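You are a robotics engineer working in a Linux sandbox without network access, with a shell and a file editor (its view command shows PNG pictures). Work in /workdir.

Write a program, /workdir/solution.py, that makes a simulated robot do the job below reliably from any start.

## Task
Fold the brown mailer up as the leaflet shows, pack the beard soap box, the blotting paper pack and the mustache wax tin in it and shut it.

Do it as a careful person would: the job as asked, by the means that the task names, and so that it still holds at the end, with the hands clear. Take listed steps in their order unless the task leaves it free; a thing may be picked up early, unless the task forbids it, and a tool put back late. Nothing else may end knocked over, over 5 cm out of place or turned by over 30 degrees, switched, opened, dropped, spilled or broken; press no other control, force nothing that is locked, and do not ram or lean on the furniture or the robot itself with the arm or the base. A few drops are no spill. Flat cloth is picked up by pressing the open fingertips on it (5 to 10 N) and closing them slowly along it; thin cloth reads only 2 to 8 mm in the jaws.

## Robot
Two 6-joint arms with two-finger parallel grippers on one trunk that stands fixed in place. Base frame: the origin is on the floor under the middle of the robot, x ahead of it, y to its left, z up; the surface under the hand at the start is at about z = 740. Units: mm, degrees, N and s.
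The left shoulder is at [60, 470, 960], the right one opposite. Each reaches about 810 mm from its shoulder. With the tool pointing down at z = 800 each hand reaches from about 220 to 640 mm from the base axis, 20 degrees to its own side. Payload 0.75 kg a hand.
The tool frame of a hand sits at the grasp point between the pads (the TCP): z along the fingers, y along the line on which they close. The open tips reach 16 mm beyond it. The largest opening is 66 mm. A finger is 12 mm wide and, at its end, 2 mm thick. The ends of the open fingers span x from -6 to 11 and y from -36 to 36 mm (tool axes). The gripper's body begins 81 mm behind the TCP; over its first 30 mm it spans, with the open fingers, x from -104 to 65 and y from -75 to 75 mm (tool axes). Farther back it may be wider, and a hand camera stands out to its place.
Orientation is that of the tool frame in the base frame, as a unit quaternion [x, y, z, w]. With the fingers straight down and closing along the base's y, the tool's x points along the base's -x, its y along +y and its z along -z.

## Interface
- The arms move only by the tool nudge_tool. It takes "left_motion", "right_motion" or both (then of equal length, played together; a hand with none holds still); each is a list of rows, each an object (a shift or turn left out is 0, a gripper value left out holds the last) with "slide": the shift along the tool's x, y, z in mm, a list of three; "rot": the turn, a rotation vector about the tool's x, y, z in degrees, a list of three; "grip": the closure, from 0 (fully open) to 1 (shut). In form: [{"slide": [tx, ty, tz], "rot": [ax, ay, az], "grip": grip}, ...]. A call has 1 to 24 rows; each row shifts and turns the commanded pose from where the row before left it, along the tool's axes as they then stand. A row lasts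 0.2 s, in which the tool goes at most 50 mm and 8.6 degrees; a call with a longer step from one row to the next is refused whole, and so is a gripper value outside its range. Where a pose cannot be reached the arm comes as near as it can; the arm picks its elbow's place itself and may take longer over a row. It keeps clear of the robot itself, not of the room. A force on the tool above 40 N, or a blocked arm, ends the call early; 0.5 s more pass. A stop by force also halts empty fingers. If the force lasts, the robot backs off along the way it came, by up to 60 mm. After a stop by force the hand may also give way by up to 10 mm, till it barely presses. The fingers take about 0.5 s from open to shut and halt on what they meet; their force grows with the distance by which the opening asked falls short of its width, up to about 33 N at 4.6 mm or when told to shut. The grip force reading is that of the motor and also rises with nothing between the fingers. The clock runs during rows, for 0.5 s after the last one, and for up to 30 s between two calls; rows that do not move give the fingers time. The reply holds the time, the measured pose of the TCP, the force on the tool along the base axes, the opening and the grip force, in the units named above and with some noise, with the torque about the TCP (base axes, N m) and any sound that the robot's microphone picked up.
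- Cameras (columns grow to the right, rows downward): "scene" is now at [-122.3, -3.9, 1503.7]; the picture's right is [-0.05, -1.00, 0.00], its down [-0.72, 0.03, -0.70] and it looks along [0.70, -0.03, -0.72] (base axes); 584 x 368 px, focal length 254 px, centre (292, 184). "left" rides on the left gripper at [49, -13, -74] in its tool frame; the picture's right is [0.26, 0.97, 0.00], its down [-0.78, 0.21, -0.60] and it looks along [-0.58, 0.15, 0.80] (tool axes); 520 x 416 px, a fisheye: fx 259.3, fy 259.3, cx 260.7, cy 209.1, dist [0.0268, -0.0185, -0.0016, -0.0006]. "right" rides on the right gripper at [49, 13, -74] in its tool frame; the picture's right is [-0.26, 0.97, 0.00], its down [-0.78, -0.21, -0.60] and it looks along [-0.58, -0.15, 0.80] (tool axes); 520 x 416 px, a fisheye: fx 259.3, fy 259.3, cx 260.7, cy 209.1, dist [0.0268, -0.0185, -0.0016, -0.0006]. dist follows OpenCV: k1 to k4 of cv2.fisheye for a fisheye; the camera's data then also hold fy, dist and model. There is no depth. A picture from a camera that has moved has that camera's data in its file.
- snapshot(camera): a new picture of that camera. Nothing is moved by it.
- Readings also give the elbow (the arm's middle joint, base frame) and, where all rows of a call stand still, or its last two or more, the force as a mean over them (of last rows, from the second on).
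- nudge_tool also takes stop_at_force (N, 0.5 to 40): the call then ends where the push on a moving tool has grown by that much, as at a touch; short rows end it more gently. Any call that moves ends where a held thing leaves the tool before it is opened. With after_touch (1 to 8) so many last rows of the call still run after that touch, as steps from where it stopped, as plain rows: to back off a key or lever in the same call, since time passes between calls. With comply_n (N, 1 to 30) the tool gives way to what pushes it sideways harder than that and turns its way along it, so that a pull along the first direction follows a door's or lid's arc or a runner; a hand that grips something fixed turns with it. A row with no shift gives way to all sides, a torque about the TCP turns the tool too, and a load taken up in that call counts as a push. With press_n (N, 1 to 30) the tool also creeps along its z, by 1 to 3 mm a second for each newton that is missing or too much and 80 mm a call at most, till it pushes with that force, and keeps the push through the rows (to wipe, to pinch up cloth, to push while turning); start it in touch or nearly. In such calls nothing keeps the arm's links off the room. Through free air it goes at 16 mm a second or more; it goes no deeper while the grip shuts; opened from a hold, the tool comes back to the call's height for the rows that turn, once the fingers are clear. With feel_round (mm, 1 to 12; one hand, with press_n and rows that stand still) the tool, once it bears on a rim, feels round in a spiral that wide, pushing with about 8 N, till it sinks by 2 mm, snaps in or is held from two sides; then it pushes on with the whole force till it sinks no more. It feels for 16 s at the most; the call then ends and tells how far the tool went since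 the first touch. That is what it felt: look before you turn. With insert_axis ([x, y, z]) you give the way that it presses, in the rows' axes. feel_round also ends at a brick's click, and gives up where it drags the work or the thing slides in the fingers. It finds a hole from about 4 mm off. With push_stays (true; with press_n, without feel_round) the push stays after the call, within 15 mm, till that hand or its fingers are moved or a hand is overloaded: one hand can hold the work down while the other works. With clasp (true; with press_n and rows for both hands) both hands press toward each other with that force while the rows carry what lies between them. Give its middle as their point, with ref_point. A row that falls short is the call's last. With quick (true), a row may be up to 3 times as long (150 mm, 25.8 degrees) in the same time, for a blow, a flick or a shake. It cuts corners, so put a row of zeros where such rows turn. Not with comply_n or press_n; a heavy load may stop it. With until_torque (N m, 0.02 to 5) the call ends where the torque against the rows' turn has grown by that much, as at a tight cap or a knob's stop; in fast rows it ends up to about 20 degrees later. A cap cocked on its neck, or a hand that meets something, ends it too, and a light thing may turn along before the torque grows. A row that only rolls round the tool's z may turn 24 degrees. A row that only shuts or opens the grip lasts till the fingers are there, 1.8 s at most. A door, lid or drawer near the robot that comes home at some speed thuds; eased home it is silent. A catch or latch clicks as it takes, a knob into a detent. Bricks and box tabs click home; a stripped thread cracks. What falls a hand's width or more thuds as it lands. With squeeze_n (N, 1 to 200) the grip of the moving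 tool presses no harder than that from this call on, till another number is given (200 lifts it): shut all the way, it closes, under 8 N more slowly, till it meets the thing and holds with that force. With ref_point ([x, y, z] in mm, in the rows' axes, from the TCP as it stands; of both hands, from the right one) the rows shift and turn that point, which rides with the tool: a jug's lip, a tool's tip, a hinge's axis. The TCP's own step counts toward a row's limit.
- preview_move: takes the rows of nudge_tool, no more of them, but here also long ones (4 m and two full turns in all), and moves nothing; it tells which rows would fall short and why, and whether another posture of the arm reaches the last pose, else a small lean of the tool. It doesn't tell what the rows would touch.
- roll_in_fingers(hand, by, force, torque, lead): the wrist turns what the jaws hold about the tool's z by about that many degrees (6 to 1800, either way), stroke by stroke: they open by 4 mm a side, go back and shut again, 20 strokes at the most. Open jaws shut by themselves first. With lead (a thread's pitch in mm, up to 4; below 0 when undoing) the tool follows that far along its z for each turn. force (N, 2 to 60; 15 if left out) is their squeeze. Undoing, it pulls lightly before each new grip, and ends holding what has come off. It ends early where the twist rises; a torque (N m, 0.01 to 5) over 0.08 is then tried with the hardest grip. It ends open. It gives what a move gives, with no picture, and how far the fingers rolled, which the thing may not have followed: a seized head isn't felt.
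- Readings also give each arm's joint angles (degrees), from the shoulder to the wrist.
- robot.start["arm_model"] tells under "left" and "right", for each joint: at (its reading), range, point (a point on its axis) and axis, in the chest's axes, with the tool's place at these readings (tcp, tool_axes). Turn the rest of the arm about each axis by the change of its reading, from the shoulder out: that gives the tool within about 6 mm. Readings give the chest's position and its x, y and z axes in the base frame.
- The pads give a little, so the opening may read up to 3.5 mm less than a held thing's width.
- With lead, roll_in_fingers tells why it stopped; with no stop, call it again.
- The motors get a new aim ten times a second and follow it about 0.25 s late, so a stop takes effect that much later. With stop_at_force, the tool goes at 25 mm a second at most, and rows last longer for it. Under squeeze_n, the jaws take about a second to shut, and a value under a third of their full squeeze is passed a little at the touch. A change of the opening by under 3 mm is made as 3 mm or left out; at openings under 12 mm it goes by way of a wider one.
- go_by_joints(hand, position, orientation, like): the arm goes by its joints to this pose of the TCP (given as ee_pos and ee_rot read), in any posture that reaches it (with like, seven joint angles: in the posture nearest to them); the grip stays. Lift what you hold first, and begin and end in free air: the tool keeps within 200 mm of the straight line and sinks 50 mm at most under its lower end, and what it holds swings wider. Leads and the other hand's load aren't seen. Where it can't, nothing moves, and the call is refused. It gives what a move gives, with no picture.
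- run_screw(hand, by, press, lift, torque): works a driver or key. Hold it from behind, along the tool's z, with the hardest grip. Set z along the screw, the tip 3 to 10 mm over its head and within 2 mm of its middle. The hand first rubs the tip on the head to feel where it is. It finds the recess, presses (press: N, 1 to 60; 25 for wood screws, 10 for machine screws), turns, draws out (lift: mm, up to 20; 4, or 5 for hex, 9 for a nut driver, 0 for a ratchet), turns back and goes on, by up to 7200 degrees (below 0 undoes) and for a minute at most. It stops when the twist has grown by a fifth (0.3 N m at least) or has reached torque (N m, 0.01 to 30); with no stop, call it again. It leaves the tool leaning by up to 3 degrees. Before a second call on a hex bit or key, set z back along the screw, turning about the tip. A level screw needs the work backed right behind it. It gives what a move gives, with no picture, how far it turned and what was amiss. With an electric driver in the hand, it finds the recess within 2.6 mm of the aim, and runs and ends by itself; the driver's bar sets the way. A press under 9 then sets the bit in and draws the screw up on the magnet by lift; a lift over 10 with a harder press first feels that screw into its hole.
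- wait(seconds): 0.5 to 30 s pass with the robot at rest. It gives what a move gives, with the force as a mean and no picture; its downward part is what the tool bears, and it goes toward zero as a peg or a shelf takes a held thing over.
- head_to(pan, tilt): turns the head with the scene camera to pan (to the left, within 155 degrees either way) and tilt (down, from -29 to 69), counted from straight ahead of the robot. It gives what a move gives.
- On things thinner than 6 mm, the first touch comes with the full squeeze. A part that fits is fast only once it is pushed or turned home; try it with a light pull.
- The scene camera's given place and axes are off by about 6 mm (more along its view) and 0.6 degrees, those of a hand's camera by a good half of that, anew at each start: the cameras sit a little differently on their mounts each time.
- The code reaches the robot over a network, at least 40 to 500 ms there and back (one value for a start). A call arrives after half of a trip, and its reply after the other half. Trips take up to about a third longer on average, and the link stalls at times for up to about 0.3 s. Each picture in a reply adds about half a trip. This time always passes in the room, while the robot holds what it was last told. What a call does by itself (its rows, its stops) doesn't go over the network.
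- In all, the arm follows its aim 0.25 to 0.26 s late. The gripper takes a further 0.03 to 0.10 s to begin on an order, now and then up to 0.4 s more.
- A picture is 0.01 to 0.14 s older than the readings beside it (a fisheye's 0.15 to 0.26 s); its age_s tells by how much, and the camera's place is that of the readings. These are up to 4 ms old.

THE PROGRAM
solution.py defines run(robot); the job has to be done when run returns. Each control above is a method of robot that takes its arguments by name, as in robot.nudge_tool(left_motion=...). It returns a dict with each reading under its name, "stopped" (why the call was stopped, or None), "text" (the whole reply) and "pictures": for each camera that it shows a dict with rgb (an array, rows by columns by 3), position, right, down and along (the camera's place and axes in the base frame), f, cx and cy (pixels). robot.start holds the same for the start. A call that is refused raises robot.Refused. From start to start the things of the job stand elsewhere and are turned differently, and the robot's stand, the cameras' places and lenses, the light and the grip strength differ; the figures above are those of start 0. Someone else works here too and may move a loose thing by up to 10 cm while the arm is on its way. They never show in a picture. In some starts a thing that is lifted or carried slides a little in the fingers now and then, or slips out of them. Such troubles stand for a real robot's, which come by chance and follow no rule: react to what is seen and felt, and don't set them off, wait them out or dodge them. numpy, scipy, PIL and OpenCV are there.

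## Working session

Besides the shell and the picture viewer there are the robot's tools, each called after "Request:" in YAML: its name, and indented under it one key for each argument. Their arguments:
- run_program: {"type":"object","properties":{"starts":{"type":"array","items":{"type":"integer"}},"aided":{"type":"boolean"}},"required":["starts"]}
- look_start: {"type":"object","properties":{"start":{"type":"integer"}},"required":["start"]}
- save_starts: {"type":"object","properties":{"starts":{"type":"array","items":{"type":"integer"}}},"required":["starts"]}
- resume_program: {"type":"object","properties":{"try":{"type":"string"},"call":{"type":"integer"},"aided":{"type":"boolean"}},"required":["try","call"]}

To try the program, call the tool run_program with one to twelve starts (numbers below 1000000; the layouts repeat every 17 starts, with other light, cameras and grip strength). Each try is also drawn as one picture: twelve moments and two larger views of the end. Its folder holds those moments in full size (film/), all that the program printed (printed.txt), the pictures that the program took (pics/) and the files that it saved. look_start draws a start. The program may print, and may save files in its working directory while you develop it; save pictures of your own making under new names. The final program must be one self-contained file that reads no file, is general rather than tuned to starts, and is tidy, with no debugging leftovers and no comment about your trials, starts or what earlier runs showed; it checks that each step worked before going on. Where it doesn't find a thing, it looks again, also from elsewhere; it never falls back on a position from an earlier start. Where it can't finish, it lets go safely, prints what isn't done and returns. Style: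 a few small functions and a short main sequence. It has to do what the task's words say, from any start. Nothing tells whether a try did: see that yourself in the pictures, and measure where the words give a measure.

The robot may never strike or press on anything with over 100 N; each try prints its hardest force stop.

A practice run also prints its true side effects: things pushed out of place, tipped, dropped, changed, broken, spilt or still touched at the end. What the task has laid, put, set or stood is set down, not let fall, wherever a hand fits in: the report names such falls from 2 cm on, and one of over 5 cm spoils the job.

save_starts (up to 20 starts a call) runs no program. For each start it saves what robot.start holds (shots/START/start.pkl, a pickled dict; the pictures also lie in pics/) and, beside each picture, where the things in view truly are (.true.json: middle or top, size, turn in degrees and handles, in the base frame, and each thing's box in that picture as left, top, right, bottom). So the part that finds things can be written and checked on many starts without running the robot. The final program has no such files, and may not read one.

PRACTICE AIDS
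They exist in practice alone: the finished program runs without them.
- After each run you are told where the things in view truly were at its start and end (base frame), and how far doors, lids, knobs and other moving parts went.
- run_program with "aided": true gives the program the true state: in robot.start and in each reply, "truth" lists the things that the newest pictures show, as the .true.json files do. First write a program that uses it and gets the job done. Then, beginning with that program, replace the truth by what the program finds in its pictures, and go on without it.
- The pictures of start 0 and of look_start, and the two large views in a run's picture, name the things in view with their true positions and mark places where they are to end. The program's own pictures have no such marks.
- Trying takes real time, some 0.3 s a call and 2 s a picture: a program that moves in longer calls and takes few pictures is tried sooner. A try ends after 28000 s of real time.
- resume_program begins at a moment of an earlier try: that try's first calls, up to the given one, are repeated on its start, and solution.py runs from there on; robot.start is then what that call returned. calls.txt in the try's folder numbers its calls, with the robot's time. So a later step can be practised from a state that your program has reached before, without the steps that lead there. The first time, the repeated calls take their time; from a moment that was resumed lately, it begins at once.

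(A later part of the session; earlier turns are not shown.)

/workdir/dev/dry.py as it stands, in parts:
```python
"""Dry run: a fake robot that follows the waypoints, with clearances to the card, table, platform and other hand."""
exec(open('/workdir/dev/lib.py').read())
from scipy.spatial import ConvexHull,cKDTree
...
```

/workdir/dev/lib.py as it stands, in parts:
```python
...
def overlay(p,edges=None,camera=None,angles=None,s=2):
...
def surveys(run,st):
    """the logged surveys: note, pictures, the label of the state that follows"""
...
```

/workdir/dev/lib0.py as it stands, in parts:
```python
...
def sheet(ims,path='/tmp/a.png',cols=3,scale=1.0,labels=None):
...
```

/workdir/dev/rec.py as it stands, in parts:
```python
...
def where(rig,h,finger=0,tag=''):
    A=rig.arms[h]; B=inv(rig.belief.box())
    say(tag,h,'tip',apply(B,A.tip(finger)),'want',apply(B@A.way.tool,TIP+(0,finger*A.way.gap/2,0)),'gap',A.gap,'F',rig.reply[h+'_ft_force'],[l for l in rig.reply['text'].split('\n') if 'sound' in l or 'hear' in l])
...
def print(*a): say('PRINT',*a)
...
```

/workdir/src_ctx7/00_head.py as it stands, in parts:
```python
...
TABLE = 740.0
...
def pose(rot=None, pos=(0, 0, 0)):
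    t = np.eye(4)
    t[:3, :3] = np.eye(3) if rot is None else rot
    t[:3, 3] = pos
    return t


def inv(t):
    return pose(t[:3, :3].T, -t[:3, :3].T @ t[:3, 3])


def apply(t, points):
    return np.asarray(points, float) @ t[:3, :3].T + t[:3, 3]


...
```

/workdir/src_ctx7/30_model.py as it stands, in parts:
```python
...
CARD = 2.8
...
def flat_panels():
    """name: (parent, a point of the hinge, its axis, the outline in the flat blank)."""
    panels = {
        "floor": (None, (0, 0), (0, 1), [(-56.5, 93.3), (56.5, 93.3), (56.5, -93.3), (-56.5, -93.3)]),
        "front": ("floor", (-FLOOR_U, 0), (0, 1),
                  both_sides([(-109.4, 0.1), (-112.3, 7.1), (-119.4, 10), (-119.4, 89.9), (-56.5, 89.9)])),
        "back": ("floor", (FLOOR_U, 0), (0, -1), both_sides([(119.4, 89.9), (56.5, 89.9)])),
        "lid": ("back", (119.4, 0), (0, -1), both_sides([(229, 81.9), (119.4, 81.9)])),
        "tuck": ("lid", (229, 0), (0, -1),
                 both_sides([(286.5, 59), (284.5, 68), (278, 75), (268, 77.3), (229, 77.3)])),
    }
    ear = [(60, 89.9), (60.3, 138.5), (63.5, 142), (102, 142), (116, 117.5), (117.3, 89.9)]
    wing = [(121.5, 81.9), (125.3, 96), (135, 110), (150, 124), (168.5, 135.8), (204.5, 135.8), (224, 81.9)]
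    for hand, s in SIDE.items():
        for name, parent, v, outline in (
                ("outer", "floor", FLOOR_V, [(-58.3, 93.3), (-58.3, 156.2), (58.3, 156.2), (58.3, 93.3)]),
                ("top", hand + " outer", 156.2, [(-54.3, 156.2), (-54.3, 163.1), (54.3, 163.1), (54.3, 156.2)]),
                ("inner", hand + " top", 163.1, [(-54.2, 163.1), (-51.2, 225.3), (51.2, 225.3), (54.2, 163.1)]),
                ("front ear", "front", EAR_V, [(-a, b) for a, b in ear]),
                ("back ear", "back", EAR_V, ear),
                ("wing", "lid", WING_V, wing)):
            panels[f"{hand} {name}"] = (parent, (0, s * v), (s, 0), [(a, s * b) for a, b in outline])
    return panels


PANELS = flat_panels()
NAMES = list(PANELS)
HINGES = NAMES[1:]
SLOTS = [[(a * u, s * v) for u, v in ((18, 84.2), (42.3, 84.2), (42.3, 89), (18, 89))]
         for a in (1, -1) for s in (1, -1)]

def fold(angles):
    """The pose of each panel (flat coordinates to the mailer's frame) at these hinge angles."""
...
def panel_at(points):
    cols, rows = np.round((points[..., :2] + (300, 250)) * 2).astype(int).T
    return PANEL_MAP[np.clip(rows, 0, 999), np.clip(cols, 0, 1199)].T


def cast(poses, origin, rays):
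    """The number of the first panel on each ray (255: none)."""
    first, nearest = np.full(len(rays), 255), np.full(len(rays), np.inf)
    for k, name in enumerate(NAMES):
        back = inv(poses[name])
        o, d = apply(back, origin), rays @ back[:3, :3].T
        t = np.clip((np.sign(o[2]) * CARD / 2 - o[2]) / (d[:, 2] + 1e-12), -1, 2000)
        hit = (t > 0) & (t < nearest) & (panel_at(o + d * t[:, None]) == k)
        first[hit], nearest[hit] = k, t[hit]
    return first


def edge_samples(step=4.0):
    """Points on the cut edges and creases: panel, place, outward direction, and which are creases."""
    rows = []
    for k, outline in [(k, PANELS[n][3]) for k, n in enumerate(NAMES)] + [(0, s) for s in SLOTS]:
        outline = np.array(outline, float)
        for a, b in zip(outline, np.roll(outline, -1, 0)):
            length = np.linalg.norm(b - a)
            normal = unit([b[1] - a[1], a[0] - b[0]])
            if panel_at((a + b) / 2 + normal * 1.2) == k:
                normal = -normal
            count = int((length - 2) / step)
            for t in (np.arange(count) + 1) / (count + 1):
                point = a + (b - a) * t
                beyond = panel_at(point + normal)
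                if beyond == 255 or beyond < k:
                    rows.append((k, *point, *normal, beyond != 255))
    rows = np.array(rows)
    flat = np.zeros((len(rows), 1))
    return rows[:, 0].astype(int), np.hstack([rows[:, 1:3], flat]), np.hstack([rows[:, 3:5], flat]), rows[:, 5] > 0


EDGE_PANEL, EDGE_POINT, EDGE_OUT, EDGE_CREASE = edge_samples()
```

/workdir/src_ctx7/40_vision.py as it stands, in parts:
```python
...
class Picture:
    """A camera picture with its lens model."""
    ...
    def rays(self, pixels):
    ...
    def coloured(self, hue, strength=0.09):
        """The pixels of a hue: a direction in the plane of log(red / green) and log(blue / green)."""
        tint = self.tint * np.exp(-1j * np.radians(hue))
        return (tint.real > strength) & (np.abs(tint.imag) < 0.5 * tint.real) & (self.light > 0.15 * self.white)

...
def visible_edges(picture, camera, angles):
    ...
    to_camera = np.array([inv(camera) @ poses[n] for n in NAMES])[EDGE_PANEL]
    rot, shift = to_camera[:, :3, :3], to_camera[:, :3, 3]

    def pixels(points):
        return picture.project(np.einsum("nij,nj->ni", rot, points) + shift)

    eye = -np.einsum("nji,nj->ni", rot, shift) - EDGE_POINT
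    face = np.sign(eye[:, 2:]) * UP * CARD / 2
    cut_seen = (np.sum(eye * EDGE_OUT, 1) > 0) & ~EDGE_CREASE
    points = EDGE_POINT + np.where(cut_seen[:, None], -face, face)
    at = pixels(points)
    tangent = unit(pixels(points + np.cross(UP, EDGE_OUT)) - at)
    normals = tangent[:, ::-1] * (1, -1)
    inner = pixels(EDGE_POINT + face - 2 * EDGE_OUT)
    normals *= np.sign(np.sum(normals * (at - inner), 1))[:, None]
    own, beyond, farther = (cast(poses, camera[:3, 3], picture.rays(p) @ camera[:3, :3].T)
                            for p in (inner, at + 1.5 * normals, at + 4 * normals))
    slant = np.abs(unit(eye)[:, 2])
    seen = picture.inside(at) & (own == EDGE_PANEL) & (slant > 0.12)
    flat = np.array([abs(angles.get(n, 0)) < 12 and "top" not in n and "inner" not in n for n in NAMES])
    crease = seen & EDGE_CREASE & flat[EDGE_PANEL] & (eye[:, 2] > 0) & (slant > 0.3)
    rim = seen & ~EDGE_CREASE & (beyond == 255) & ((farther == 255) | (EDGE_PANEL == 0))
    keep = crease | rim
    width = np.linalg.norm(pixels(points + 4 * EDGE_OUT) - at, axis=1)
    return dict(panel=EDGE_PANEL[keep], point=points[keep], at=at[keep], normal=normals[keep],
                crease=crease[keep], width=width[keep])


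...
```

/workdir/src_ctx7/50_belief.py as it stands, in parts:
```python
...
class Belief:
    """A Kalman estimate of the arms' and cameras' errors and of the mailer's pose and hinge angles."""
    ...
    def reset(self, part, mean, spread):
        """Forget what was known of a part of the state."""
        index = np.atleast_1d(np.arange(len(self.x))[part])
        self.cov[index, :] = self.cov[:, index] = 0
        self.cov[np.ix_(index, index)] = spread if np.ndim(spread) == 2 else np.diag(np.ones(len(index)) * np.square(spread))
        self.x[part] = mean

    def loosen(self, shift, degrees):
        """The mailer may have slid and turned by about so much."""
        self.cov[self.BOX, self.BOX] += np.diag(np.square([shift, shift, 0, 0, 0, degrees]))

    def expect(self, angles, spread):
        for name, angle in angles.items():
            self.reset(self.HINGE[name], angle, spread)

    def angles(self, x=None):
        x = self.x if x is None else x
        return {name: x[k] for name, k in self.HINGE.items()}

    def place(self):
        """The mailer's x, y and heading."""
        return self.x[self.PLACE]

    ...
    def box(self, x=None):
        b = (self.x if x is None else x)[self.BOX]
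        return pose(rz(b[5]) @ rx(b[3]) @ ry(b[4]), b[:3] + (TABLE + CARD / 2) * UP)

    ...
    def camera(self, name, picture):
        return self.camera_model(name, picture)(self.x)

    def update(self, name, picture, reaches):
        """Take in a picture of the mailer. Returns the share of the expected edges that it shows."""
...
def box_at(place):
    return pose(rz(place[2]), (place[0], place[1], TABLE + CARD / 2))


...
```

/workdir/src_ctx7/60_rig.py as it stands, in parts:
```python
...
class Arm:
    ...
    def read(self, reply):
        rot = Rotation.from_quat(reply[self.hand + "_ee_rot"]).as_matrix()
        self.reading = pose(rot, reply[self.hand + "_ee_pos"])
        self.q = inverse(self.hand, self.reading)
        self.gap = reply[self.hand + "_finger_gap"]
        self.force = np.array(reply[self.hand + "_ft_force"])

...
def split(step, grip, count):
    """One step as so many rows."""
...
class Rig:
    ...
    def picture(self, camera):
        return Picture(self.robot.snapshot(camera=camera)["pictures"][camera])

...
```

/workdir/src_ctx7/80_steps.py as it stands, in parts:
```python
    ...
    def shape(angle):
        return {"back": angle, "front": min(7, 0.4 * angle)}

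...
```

View /tmp/a.png

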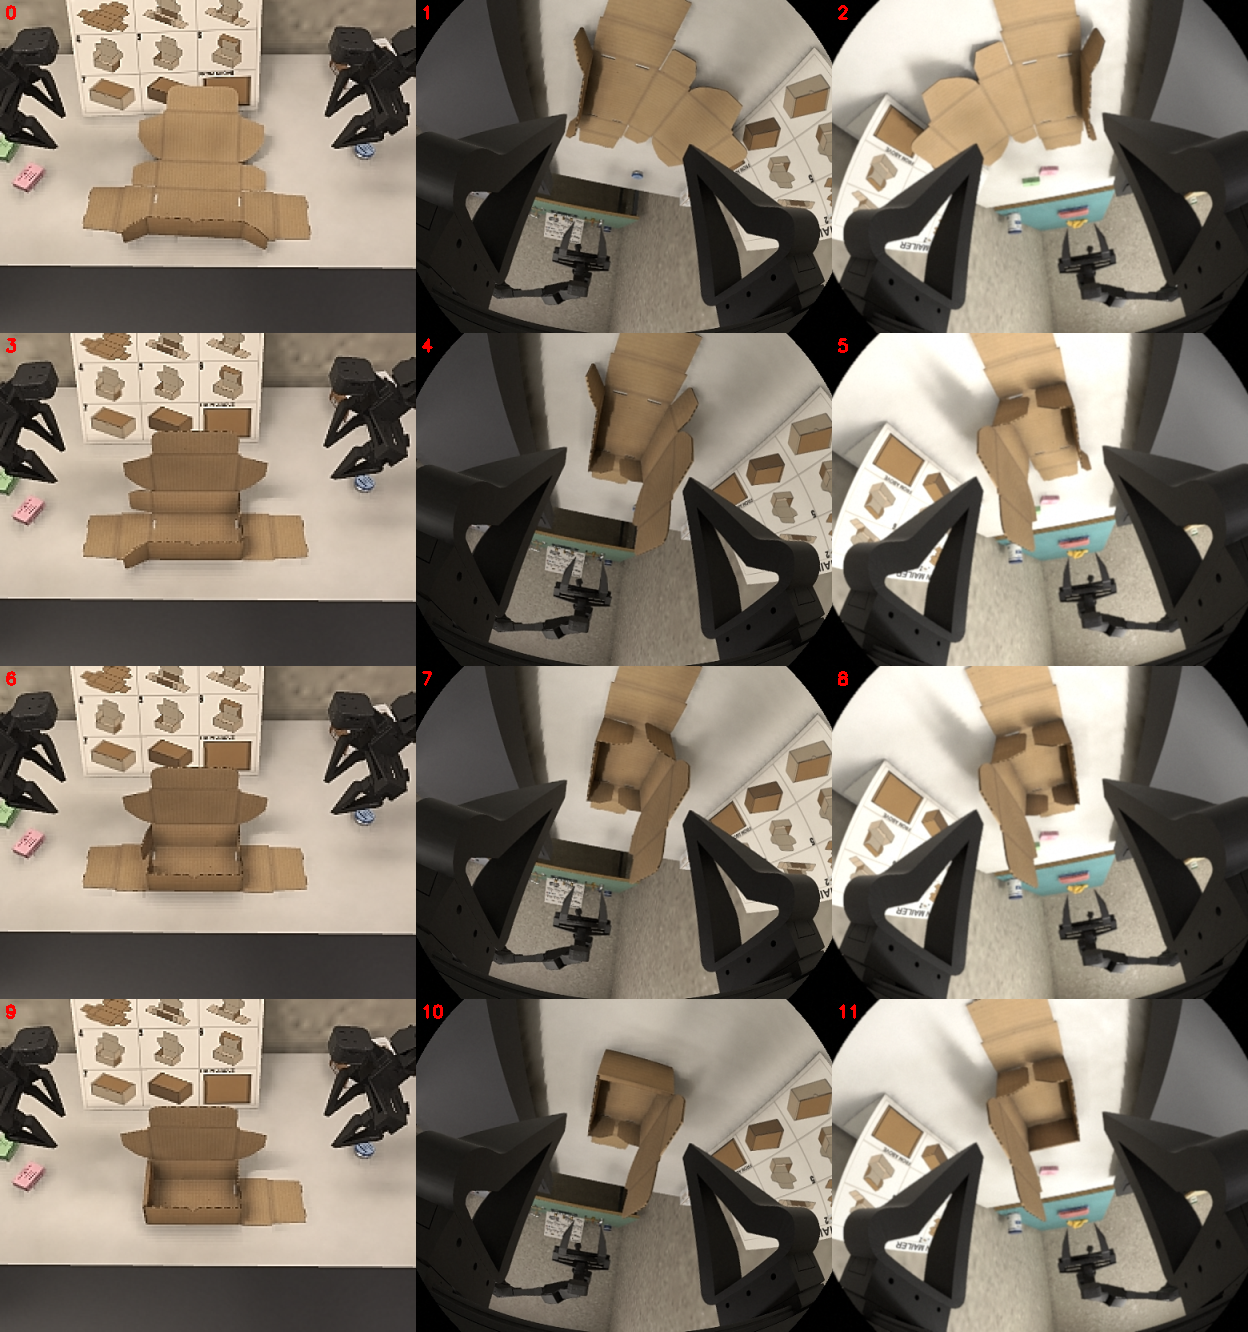

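```bash
cd /workdir && python3 - <<'E'
p='src/30_model.py'; s=open(p).read()
a=s.index('def cast('); b=s.index('def edge_samples')
s=s[:a]+'''def depths(k, panel, origin, rays):
    """How far each ray goes before it meets panel number k at this pose."""
    back = inv(panel)
    o, d = apply(back, origin), rays @ back[:3, :3].T
    t = np.clip((np.sign(o[2]) * CARD / 2 - o[2]) / (d[:, 2] + 1e-12), -1, 2000)
    return np.where((t > 0) & (panel_at(o + d * t[:, None]) == k), t, np.inf)


def nearest(distances):
    """The number of the first panel on each ray (255: none)."""
    return np.where(np.isfinite(np.min(distances, 0)), np.argmin(distances, 0), 255)


def cast(poses, origin, rays):
    return nearest([depths(k, poses[name], origin, rays) for k, name in enumerate(NAMES)])


'''+s[b:]
s=s.replace('''place, outward direction, and which are creases."""''','''place, outward direction, and the panel beyond."""''')
s=s.replace('''                beyond = panel_at(point + normal)
                if beyond == 255 or beyond < k:
                    rows.append((k, *point, *normal, beyond != 255))
''','''                rows.append((k, *point, *normal, panel_at(point + normal)))
''').replace("rows[:, 5] > 0","rows[:, 5]").replace("EDGE_OUT, EDGE_CREASE = ","EDGE_OUT, EDGE_BEYOND = ")
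open(p,'w').write(s)
p='src/40_vision.py'; s=open(p).read()
s=s.replace('''    cut_seen = (np.sum(eye * EDGE_OUT, 1) > 0) & ~EDGE_CREASE
''','''    flat = np.array([abs(angles.get(n, 0)) < 12 and "top" not in n and "inner" not in n for n in NAMES])
    crease = (EDGE_BEYOND < EDGE_PANEL) & flat[EDGE_PANEL]
    cut_seen = (np.sum(eye * EDGE_OUT, 1) > 0) & ~crease
''').replace('''    flat = np.array([abs(angles.get(n, 0)) < 12 and "top" not in n and "inner" not in n for n in NAMES])
    crease = seen & EDGE_CREASE & flat[EDGE_PANEL] & (eye[:, 2] > 0) & (slant > 0.3)
    rim = seen & ~EDGE_CREASE & (beyond == 255) & ((farther == 255) | (EDGE_PANEL == 0))
    keep = crease | rim
''','''    rim = ~crease & (beyond == 255) & ((farther == 255) | (EDGE_PANEL == 0))
    keep = seen & (rim | crease & (eye[:, 2] > 0) & (slant > 0.3))
''')
open(p,'w').write(s)
open('src/52_survey.py','w').write('''class Glimpse:
    """A picture as a grid of rays, to compare with guesses at the mailer's place and folds."""

    def __init__(self, picture, camera, step):
        rows, cols = np.mgrid[step:picture.dark.shape[0]:step, step:picture.dark.shape[1]:step].reshape(2, -1)
        card = picture.coloured(-55, 0.2)[rows, cols]
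        self.origin, rays = camera[:3, 3], picture.rays(np.c_[cols, rows]) @ camera[:3, :3].T
        near = np.linalg.norm(np.cross(rays, (350, 0, TABLE) - self.origin), axis=1) < 400
        keep = near & (card | ~picture.dark[rows, cols])
        self.rays, self.card, self.shade = rays[keep], card[keep], np.log(picture.light[rows, cols])[keep]
        self.known = {}

    def misfit(self, poses):
        """Low where the panels cover what is brown, nothing else, and each is of one shade."""
        keys = [(k, panel.tobytes()) for k, panel in enumerate(poses)]
        self.known = {key: self.known[key] if key in self.known else depths(key[0], panel, self.origin, self.rays)
                      for key, panel in zip(keys, poses)}
        label = nearest(list(self.known.values()))
        covered = self.card & (label < 255)
        panel, shade = label[covered], self.shade[covered]
        mean = np.bincount(panel, shade) / np.maximum(np.bincount(panel), 1)
        return np.sum(label < 255) - 2 * covered.sum() + SW * np.minimum(((shade - mean[panel]) / SS) ** 2, 1).sum()

SW, SS, PC = 0.8, 0.3, 0.5

def search(glimpses, guesses):
    """The place and hinge angles that suit the pictures best, beginning with the best of some guesses."""
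    def misfit(x):
        poses = [box_at(x[:3]) @ panel for panel in fold(dict(zip(HINGES, x[3:]))).values()]
        return sum(glimpse.misfit(poses) for glimpse in glimpses)

    start = best = min(guesses, key=misfit)
    lowest = misfit(best)
    for scale in (32, 16, 8, 16, 8, 4):
        for step in np.diag([0.7, 0.7, 0.3] + [1] * len(HINGES)) * scale:
            for sign in (1, -1):
                for _ in range(5):
                    x = best + sign * step
                    value = misfit(x) + PC * np.abs(x - start)[3:].sum()
                    if value > lowest - 3:
                        break
                    best, lowest = x, value
    return best


def interpret(belief, pictures, goal):
    """Bring the belief up to date with some pictures, after a step that should have led to these hinge angles."""
    before = belief.angles()
    guesses = [np.array([*belief.place(), *[a + t * (goal.get(n, a) - a) for n, a in before.items()]])
               for t in np.linspace(1, 0, 5)]
    found = search([Glimpse(p, belief.camera(name, p), 2 if name == "scene" else 5) for name, p in pictures.items()], guesses)
    belief.reset(belief.PLACE, found[:3], (4, 4, 2))
    for name, angle in zip(HINGES, found[3:]):
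        belief.reset(belief.HINGE[name], angle, np.interp(abs(angle), (2, 10), (0.05, 3)))
    belief.found = found
    return [belief.update(name, p, (4, 3, 2) if name == "scene" else (7, 4, 3)) for name, p in pictures.items()]


''')
E
grep -n EDGE_CREASE src/* dev/dry.py dev/rec.py
cat > dev/sv.py <<'E'
"""sv.py run start [ids]: the real survey on logged pictures"""
exec(open('/workdir/dev/lib.py').read())
import time, multiprocessing as mp
sh=lambda k:k.replace('left ','L').replace('right ','R').replace('front ear','fe').replace('back ear','be').replace('outer','o').replace('inner','i').replace('top','t').replace('wing','w').replace('front','F').replace('back','B')
exec(os.environ.get('SET',''))
def one(a):
    run,st=a; S=surveys(run,st); out=[]; angles={n:0. for n in HINGES}; last=dict(angles); bias=None
    for i,(k,P,lab) in enumerate(S):
        B=Belief(); B.x,B.cov=k['x'].copy(),k['cov'].copy(); B.expect(angles,1)
        goal=k['goal'] if 'goal' in k else {n:a for n,a in k['prior'].items() if abs(a-last[n])>4}; last={**k['prior'],**k['angles']}
        if bias is None: bias=B.place()-k['true']
        t=time.time(); sh_=interpret(B,{c:Picture(p) for c,p in zip(k['names'],P)},goal); angles=B.angles(); f=dict(zip(HINGES,B.found[3:]))
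        bad=[f"{sh(n)} {k['angles'][n]:.0f}:{f[n]:.0f}>{angles[n]:.0f}" for n in k['angles'] if abs(angles[n]-k['angles'][n])>5]
        e=B.place()-k['true']-bias
        if bad or min(sh_)<0.6 or np.abs(e).max()>2.5 or os.environ.get('ALL'): out.append(f"{st}/{i} {lab[:16]} {time.time()-t:.0f}s {np.round(sh_,2)} s{(B.found[:3]-k['true']-bias).round(0)} e{e.round(1)} "+' '.join(bad))
    return f'{st}: {len(S)} surveys\n'+'\n'.join(out)
if __name__=='__main__':
    jobs=[(int(a.split('/')[0]),int(s)) for a in sys.argv[1:] for s in a.split('/')[1].split(',')]
    with mp.Pool(len(jobs)) as p: print('\n'.join(p.map(one,jobs)))
E
nproc; export OMP_NUM_THREADS=1 OPENBLAS_NUM_THREADS=1; time python3 dev/sv.py 45/19,27,37,17
```

```text
2
19: 20 surveys
19/0 clear the bench 6s [0.88 0.92 0.85] s[3. 0. 0.] e[0.9 0.2 0. ] Lo -0:-8>-7
19/3 lift the lid 4s [0.93 0.78] s[ 0. -0.  0.] e[1.2 0.4 0.3] Lbe 0:-7>-7 F 0:-39>-39
19/4 lift the lid 5s [0.91 0.54 0.53] s[0. 0. 0.] e[ 0.6  0.3 -0. ] Lw 0:-8>-7 Lbe 0:-7>-7 Rbe 0:-8>-8 Rw -0:-12>-10
19/5 lift the lid 4s [0.94 0.73] s[-1. -1. -0.] e[ 0.6  0.6 -0.2] Lbe 0:-7>-6 Rbe 0:-8>-7 F 0:-39>-39
19/6 lift the lid 5s [0.92 0.55 0.51] s[-0.  2.  1.] e[0.5 1.1 0.6] Lw 1:-6>-6 Lbe 0:-6>-6 Rbe 0:-7>-7 Rw -0:-6>-5
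19/7 bring the blank  5s [0.91 0.79 0.73] s[ 0. -0. -1.] e[ 0.8  0.5 -0.1] Lw 1:-6>-5 Lbe 0:-6>-5 Rbe 0:-7>-7
19/8 raise the front  4s [0.92 0.81] s[ 1. -1. -0.] e[ 1.1  0.1 -0.2] Lbe 0:-5>-5 Rbe 0:-7>-7
19/9 raise the front  5s [0.8  0.56 0.63] s[-6. -7.  4.] e[-1.3 -1.6  0.8] Rfe -28:-4>-4 Lo 0:15>8 Lt 0:-11>-13 Rbe 0:-7>-6 Lfe -28:-12>-12
19/10 raise the back w 4s [0.83 0.7 ] s[1. 0. 0.] e[1.1 0.9 0.4] Rfe -28:-4>-4 Rbe 0:-6>-6 F 90:116>117 Lfe -28:-12>-11
19/11 raise the back w 5s [0.85 0.68 0.72] s[-1. -0.  1.] e[0.3 0.1 0.4] Lw 0:-12>-13 lid 14:32>29 Lt 0:-11>-9 Rw -0:-20>-20 tuck -0:-51>-51
19/12 fold in the righ 3s [0.78 0.55] s[2. 1. 0.] e[1.5 0.7 0.6] Lw 0:-13>-13 lid 14:29>28 Lt 0:-9>-7 tuck -0:-67>-67
19/13 fold in the righ 3s [0.84 0.35 0.49] s[0. 1. 0.] e[ 0.9 -0.   0.7] Rw -0:5>6 tuck -0:-15>-17
19/14 fold in the left 3s [0.76 0.44] s[-1. -1.  0.] e[0.4 0.8 0.7] lid 13:40>40 B 79:60>60 Rw -0:6>5 F 90:105>104
19/15 fold in the left 4s [0.81 0.35 0.49] s[ 4. -1.  1.] e[ 1.5 -0.3  0.1] Rw -0:5>5 Lfe 94:-0>-0 tuck -0:-21>-21
19/16 raised left 2s [0.7  0.39] s[2. 1. 2.] e[1.6 1.1 1. ] lid 13:37>37 B 82:67>68 Rw -0:5>5 F 88:108>108 Lfe 94:-0>-0
19/17 roll the left wa 2s [0.77 0.28 0.5 ] s[ 6. -1. -1.] e[ 1.1 -1.7  1.1] Lbe 90:79>80 Rfe 89:74>74 Lo 90:102>103 Lt 80:19>19 Li 99:24>24 Lfe 90:-0>-0 tuck -0:-21>-19
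19/18 seat the left wa 2s [0.79 0.34 0.53] s[-1.  1.  0.] e[-0.2 -0.6  1.2] Lbe 90:80>81 Rfe 89:74>74 Lt 80:71>71 Li 99:74>74 Lfe 90:-0>-0 tuck -0:-7>-8
19/19 seat the left wa 2s [0.82 0.29 0.72] s[-2.  1.  0.] e[-1.4 -0.3  1. ] Lbe 90:81>81 Rfe 89:66>66 Lt 80:75>75 Li 99:78>78 Rw -0:5>6 Lfe 90:-0>-0 tuck -0:-8>-7
27: 20 surveys
27/1 bring the blank  6s [0.95 0.7  0.79] s[-1. -0. -1.] e[ 1.4 -1.  -0.2] Ro -0:8>8 Rt 0:-16>-15
27/2 bring the blank  5s [0.96 0.79 0.85] s[ 2.  1. -2.] e[ 2.6 -0.8 -0.8] Ro -0:8>8 Rt 0:-15>-14
27/3 lift the lid 4s [0.92 0.8 ] s[ 2. -1. -1.] e[ 1.9 -0.7 -0.9] Lfe 0:12>12 F 0:-25>-25
27/4 lift the lid 5s [0.94 0.55 0.58] s[ 3. -0. -1.] e[ 3.1 -0.7 -0.5] Rbe 0:-8>-7
27/5 lift the lid 4s [0.98 0.67] s[ 2. -3. -0.] e[ 2.8 -1.8 -0.5] Lfe 0:12>12 F 0:-25>-25 Rbe 0:-7>-7
27/6 lift the lid 5s [0.95 0.65 0.73] s[ 1. -2. -0.] e[ 1.8 -1.5 -0.1] Lfe 0:12>12 Rbe 0:-7>-6
27/7 bring the blank  5s [0.92 0.72 0.85] s[ 3. -0.  0.] e[ 2.1 -0.2 -0.2] Rbe 0:-6>-5
27/8 raise the front  4s [0.87 0.72] s[ 4. -1. -0.] e[ 2.9 -0.6 -0.3] Rbe 0:-5>-5
27/9 raise the front  6s [0.95 0.74 0.85] s[ 4. -3.  0.] e[ 2.7 -1.  -0.6] Rt 0:-14>-8
27/10 raise the back w 4s [0.95 0.71] s[ 1. -1. -1.] e[ 1.5 -0.1 -0.6] Ro -0:5>5 Rt 1:-8>-7
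27/11 raise the back w 5s [0.87 0.64 0.8 ] s[ 5. -2. -2.] e[ 2.5 -1.4 -0.6] Lt 0:5>6 Rw -0:-19>-19 Rt 1:-7>-6 lid 12:28>25 tuck -1:-40>-40
27/12 fold in the righ 3s [0.8  0.63] s[ 3. -0. -1.] e[ 2.9 -0.5 -0.1] Lt 0:6>6 lid 12:25>25 tuck -1:-56>-55
27/13 fold in the righ 4s [0.86 0.54 0.63] s[ 7.  2. -2.] e[ 3.1  0.5 -1. ] Lt 0:6>7 Lbe -17:2>2 Rfe 95:90>90 Rw -0:-13>-12 tuck -1:-27>-27
27/14 fold in the left 3s [0.84 0.55] s[ 6.  2. -2.] e[ 3.6  0.8 -1.3] Lfe -35:-44>-40 Rfe 95:90>90 Rw -0:-12>-12 lid 12:26>24
27/15 fold in the left 3s [0.85 0.52 0.62] s[ 3. -1.  0.] e[ 2.7 -0.5 -0.3] Lfe 88:25>25 Rfe 95:90>90 Rw -0:-8>-8 Lw -1:-11>-10 tuck -1:-23>-22
27/16 raised left 2s [0.81 0.5 ] s[4. 1. 0.] e[ 2.8  0.9 -0.8] Lfe 88:25>25 F 88:103>103 Rfe 95:90>90 Rw -0:-8>-8 lid 12:20>18
27/17 roll the left wa 2s [0.89 0.55 0.65] s[ 4. -0.  0.] e[ 2.8 -0.3  0.2] Lfe 90:73>73 Lt 82:58>58 Rw -0:-8>-7 Lw -1:-8>-8 lid 8:18>15 tuck -0:-17>-18
27/18 seat the left wa 2s [0.86 0.42 0.66] s[-0. -0.  0.] e[ 1.2 -0.5 -0.2] Lfe 90:73>73 Lt 83:58>58 Rw -0:-7>-6 Lw -1:-12>-10 lid 9:15>14 tuck -0:-18>-17
27/19 seat the left wa 2s [0.89 0.57 0.68] s[4. 0. 0.] e[ 3.  -0.7 -0.1] Lfe 90:73>73 Lt 83:58>58 Rt 1:7>8
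37: 15 surveys
37/3 lift the lid 4s [0.88 0.85] s[-1. -3. -0.] e[-0.2 -1.2 -0.3] Lbe 0:-8>-7 Rfe 0:-8>-8
37/4 lift the lid 5s [0.86 0.64 0.67] s[-2.  0. -0.] e[-1.  -0.3  0.1] Lbe 0:-7>-7 Lw 0:-8>-7 Rw 0:-6>-5 Lt 0:-7>-5 Rfe 0:-8>-8
37/5 lift the lid 4s [0.81 0.71] s[-1. -1.  0.] e[ 0.3 -0.8  0.1] Lbe 0:-7>-6 Rfe 0:-8>-8
37/6 lift the lid 5s [0.9  0.64 0.75] s[ 0. -2.  1.] e[-0.  -0.9  0.4] Lbe 0:-6>-6 Lw 1:-6>-5
37/7 bring the blank  5s [0.89 0.8  0.83] s[ 2.  0. -1.] e[ 0.7 -0.6 -0.1] Lbe 0:-6>-5 Lw 1:-5>-5 Lt 0:-12>-5
37/8 raise the front  4s [0.88 0.76] s[-1. -2. -0.] e[-0.7 -1.2 -0.3] Lbe 0:-5>-5 Lt 0:-9>-7
37/9 raise the front  5s [0.9  0.81 0.82] s[ 1. -2.  0.] e[ 0.3 -0.9  0.5] Lt 0:-7>-5 Li -0:5>6
37/10 raise the back w 4s [0.91 0.79] s[ 1. -2.  0.] e[-0.1 -1.1  0.5] Rbe 0:-8>-7 Rw 0:-12>-10 Lt 0:-5>-5 Li -0:6>6
37/11 raise the back w 5s [0.93 0.73 0.76] s[ 2. -2. -0.] e[ 0.7 -1.3 -0. ] lid 16:-32>-32 Lbe -18:-10>-10 Lw 1:-4>-4 Rbe -18:-10>-9 Rw 0:-10>-10 tuck -0:22>21 Lt 0:-5>-5 Li -0:6>6
37/12 fold in the righ 4s [0.92 0.78 0.7 ] s[ 0. -1. -0.] e[ 0.6 -1.1  0. ] lid 16:-32>-34 Lbe -18:-10>-9 Lw 1:-12>-11 Rbe -18:-9>-9 Rw 0:-10>-10 tuck -0:21>20 Lt 0:-13>-7 Li -0:6>7
37/13 fold in the righ 4s [0.93 0.79 0.69] s[ 1. -1. -0.] e[ 0.7 -1.1  0. ] lid 16:-34>-35 Lbe -18:-9>-8 Lw 1:-11>-10 Rbe -18:-9>-8 Rw 0:-10>-10 tuck -0:20>21 Lt 0:-15>-10 Li -0:7>9
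37/14 fold in the righ 4s [0.93 0.79 0.7 ] s[ 1. -1. -0.] e[ 0.6 -1.2 -0. ] lid 16:-35>-35 Lbe -18:-8>-7 Lw 1:-10>-10 Rbe -18:-8>-8 Rw 0:-10>-10 tuck -0:21>20 Lt 0:-18>-13 Li -0:9>12
17: 13 surveys
17/0 clear the bench 6s [0.88 0.93 0.84] s[0. 0. 0.] e[ 0.5 -0.2  0.1] Lbe 0:-8>-7
17/1 bring the blank  6s [0.92 0.79 0.79] s[ 1. -2. -0.] e[ 1.2 -1.   0.1] Lbe 0:-7>-6 Rbe 0:-6>-6
17/2 lift the lid 3s [0.88 0.8 ] s[ 1. -2.  0.] e[ 1.6 -1.5  0.2] Lbe 0:-6>-5 Rbe 0:-6>-5 F 0:-35>-35
17/3 lift the lid 5s [0.89 0.56 0.56] s[ 2. -1. -1.] e[ 1.  -1.4 -0.1] Lbe 0:-5>-5 Lw 0:-16>-14 Rbe 0:-5>-6
17/4 lift the lid 4s [0.88 0.71] s[ 0. -2. -0.] e[ 0.8 -1.3 -0. ] Lbe 0:-5>-5 Li -0:-8>-7 Rbe 0:-6>-5 F 0:-35>-35
17/5 lift the lid 5s [0.89 0.68 0.68] s[-1. -5.  1.] e[ 0.4 -2.2  0.4] Li -0:-7>-6 Lw 1:-5>-5 Rbe 0:-5>-5
17/6 bring the blank  5s [0.88 0.79 0.77] s[ 1.  2. -0.] e[ 0.8  0.6 -0.4] Li -0:-6>-5 Lw 1:-5>-4
17/9 raise the front  4s [0.73 0.74] s[ 3.  0. -0.] e[ 0.5  0.2 -0.2] Rt -0:-8>-7 B 17:21>23 lid 13:1>1
17/11 raise the front  4s [0.81 0.73] s[ 2. -2.  0.] e[ 0.6 -0.9  0.1] B 17:24>24 lid 13:1>1
17/12 raise the front  5s [0.84 0.71 0.72] s[ 0. -2.  1.] e[ 0.3 -0.3  0.2] Rbe 0:-5>-5
real	1m22.379s
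user	2m39.343s
sys	0m0.929s
```

```bash
cd /workdir && cat > /tmp/e.py <<'E'
exec(open('/workdir/dev/lib.py').read())
S=surveys(45,19); ims=[]
for i in (3,11,15):
    k,P,lab=S[i]; B=Belief(); B.x,B.cov=k['x'].copy(),k['cov'].copy(); A={**k['prior'],**k['angles']}; B.expect(A,.5); B.loosen(5,2)
    for c,p in zip(k['names'],P): B.update(c,Picture(p),(7,4,3))
    for c,p in zip(k['names'],P):
        Q=Picture(p); m=Q.coloured(-55,.2); q=dict(p); im=p['rgb'].copy(); im[m]=(im[m]*.5+(128,0,0)).astype(np.uint8); im[~m&Q.dark]=(0,0,120); q['rgb']=im
        o=overlay(q,camera=inv(B.box())@B.camera(c,Q),angles=A,s=2 if c=='scene' else 1); ims.append(o[120:536,340:860] if c=='scene' else o)
    if len(P)==2: ims.append(0*o)
sheet(ims,cols=3,scale=.8)
E
python3 /tmp/e.py
```

```text
(no output)
```

View /tmp/a.png

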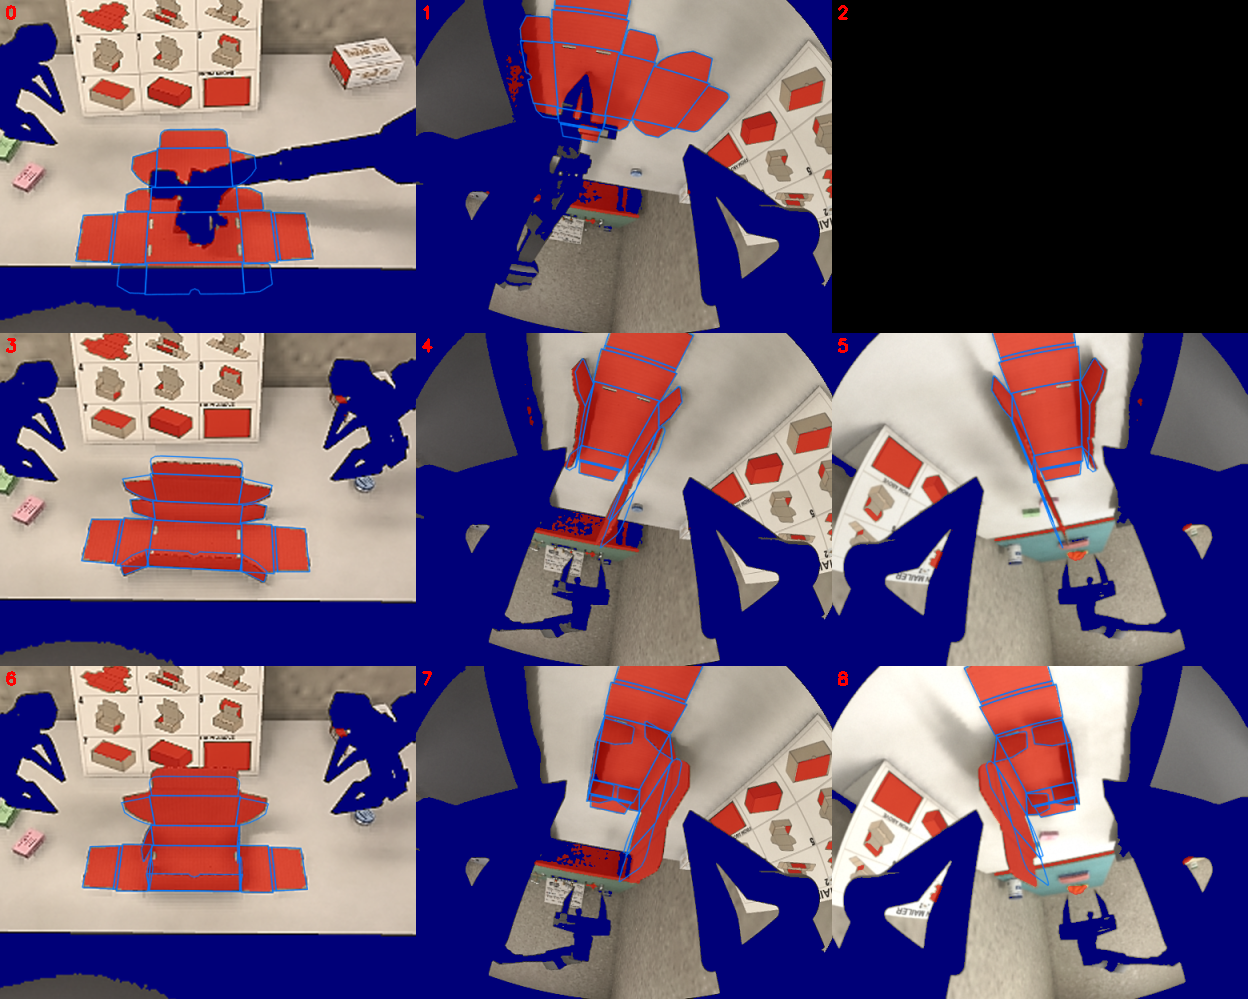

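```bash
cd /workdir && python3 - <<'E'
p='src/52_survey.py'; s=open(p).read()
a=s.index('def search')
s=s[:a]+'''def search(glimpses, place, before, goal):
    """The place and hinge angles that suit the pictures best. Only the hinges of the goal may have changed."""
    def misfit(guess):
        place, angles = guess
        poses = [box_at(place) @ panel for panel in fold(angles).values()]
        if min(apply(panel, corners)[:, 2].min() for panel, corners in zip(poses, CORNERS)) < TABLE - 4:
            return np.inf
        return sum(glimpse.misfit(poses) for glimpse in glimpses) + PC * sum(abs(angles[n] - goal[n]) for n in goal)

    place, angles = min(((place, {**before, **goal}), (place, before)), key=misfit)
    for scale in (32, 16, 8, 4, 2):
        steps = np.vstack([np.zeros(3), np.diag((1, 1, 0.4)), -np.diag((1, 1, 0.4))]) * scale
        for _ in range(8):
            last, (place, angles) = place, min(((place + step, angles) for step in steps), key=misfit)
            if np.all(place == last):
                break
        for name in goal:
            low, high = sorted((before[name], goal[name]))
            tried = np.arange(low - 24, high + 25, 8) if scale == 8 else angles[name] + np.array([-1, 1]) * min(scale, 8)
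            place, angles = min(((place, {**angles, name: a}) for a in (angles[name], *tried)), key=misfit)
    return place, angles


def interpret(belief, pictures, goal):
    """Bring the belief up to date with some pictures, after a step that should have led to these hinge angles."""
    glimpses = [Glimpse(p, belief.camera(name, p), 2 if name == "scene" else 5) for name, p in pictures.items()]
    place, angles = search(glimpses, belief.place(), belief.angles(), goal)
    belief.reset(belief.PLACE, place, (4, 4, 2))
    for name, angle in angles.items():
        belief.reset(belief.HINGE[name], angle, 2 if name in goal or abs(angle) > 5 else 0.05)
    belief.found = np.array([*place, *angles.values()])
    return [belief.update(name, p, (4, 3, 2) if name == "scene" else (7, 4, 3)) for name, p in pictures.items()]


'''
open(p,'w').write(s)
p='src/30_model.py'; s=open(p).read()
s=s.replace('HINGES = NAMES[1:]\n','HINGES = NAMES[1:]\nCORNERS = [np.array([(u, v, 0) for u, v in PANELS[name][3]]) for name in NAMES]\n')
open(p,'w').write(s)
p='dev/sv.py'; s=open(p).read()
s=s.replace("goal=k['goal'] if 'goal' in k else {n:a for n,a in k['prior'].items() if abs(a-last[n])>4};","goal=k['goal'] if 'goal' in k else old_goal(k,lab,angles);")
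s=s.replace("def one(a)","""def old_goal(k,lab,A):
    if len(k['names'])<3: return {}
    G={'lift':dict(back=22,lid=5),'raise the f':{'front':90,'left front ear':-20,'right front ear':-20},'raise the b':{'back':88,'lid':A['lid'],'left back ear':-15,'right back ear':-15},
      'fold in the r':{'back':88,'right front ear':90,'right back ear':90},'fold in the l':{'back':86,'left front ear':90,'left back ear':90},'roll the l':{'back':89,'left outer':90,'left top':88,'left inner':91,'left front ear':90,'left back ear':90},'seat':{'back':89,'lid':A['lid']}}
    return next((g for n,g in G.items() if lab.startswith(n)),{})
def one(a)""")
open(p,'w').write(s)
E
export OMP_NUM_THREADS=1 OPENBLAS_NUM_THREADS=1; time python3 dev/sv.py 45/19,27,37,17
```

```text
19: 20 surveys
19/12 fold in the righ 2s [0.83 0.8 ] s[6. 1. 0.] e[2.9 1.1 0.3] 
19/17 roll the left wa 2s [0.92 0.71 0.85] s[ 8. -1. -2.] e[ 3.  -0.2 -0.1] Li 99:81>81
19/18 seat the left wa 2s [0.86 0.76 0.86] s[ 3. -1.  0.] e[ 2.1 -0.2  0.2] Li 99:81>81
19/19 seat the left wa 2s [0.91 0.75 0.85] s[ 1. -1. -0.] e[ 1.2  0.3 -0.2] Li 99:81>81
27: 20 surveys
27/4 lift the lid 4s [0.96 0.71 0.81] s[ 3. -0. -1.] e[ 3.1 -0.9 -0.4] 
27/8 raise the front  2s [0.9  0.76] s[ 6. -1. -0.] e[ 2.9 -0.7 -0.2] 
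27/12 fold in the righ 2s [0.83 0.85] s[ 8. -0. -1.] e[ 3.9 -0.2 -0.1] 
27/14 fold in the left 1s [0.9  0.79] s[ 4. -2. -1.] e[ 2.9 -0.8 -0.7] 
27/15 fold in the left 2s [0.9  0.72 0.83] s[ 5. -1. -1.] e[ 3.1 -0.4 -0.2] 
27/16 raised left 1s [0.86 0.7 ] s[ 4. -1. -0.] e[ 2.9 -0.  -0.6] 
27/17 roll the left wa 2s [0.88 0.79 0.77] s[ 4. -1.  0.] e[ 2.9 -0.3  0.1] Li 98:76>76
27/18 seat the left wa 2s [0.9  0.82 0.83] s[ 2. -0. -1.] e[ 2.3  0.  -0.9] Li 96:76>76
27/19 seat the left wa 2s [0.88 0.81 0.84] s[ 3. -2.  0.] e[ 2.8 -1.1 -0.1] Li 96:76>76
37: 15 surveys
37/11 raise the back w 4s [0.87 0.83 0.86] s[ 2. -2. -0.] e[ 0.8 -1.2 -0. ] lid 16:9>9 Rbe -18:-25>-23
37/12 fold in the righ 3s [0.84 0.85 0.85] s[ 0. -5. -0.] e[ 0.5 -2.  -0. ] lid 16:9>11 Rbe -18:89>89
37/13 fold in the righ 3s [0.89 0.84 0.83] s[ 1. -1. -0.] e[ 0.6 -1.   0. ] Rbe -18:91>91
37/14 fold in the righ 2s [0.9  0.84 0.83] s[ 1. -1. -0.] e[ 0.5 -1.2  0. ] Rbe -18:91>91
17: 13 surveys

real	1m0.509s
user	1m53.848s
sys	0m0.627s
```

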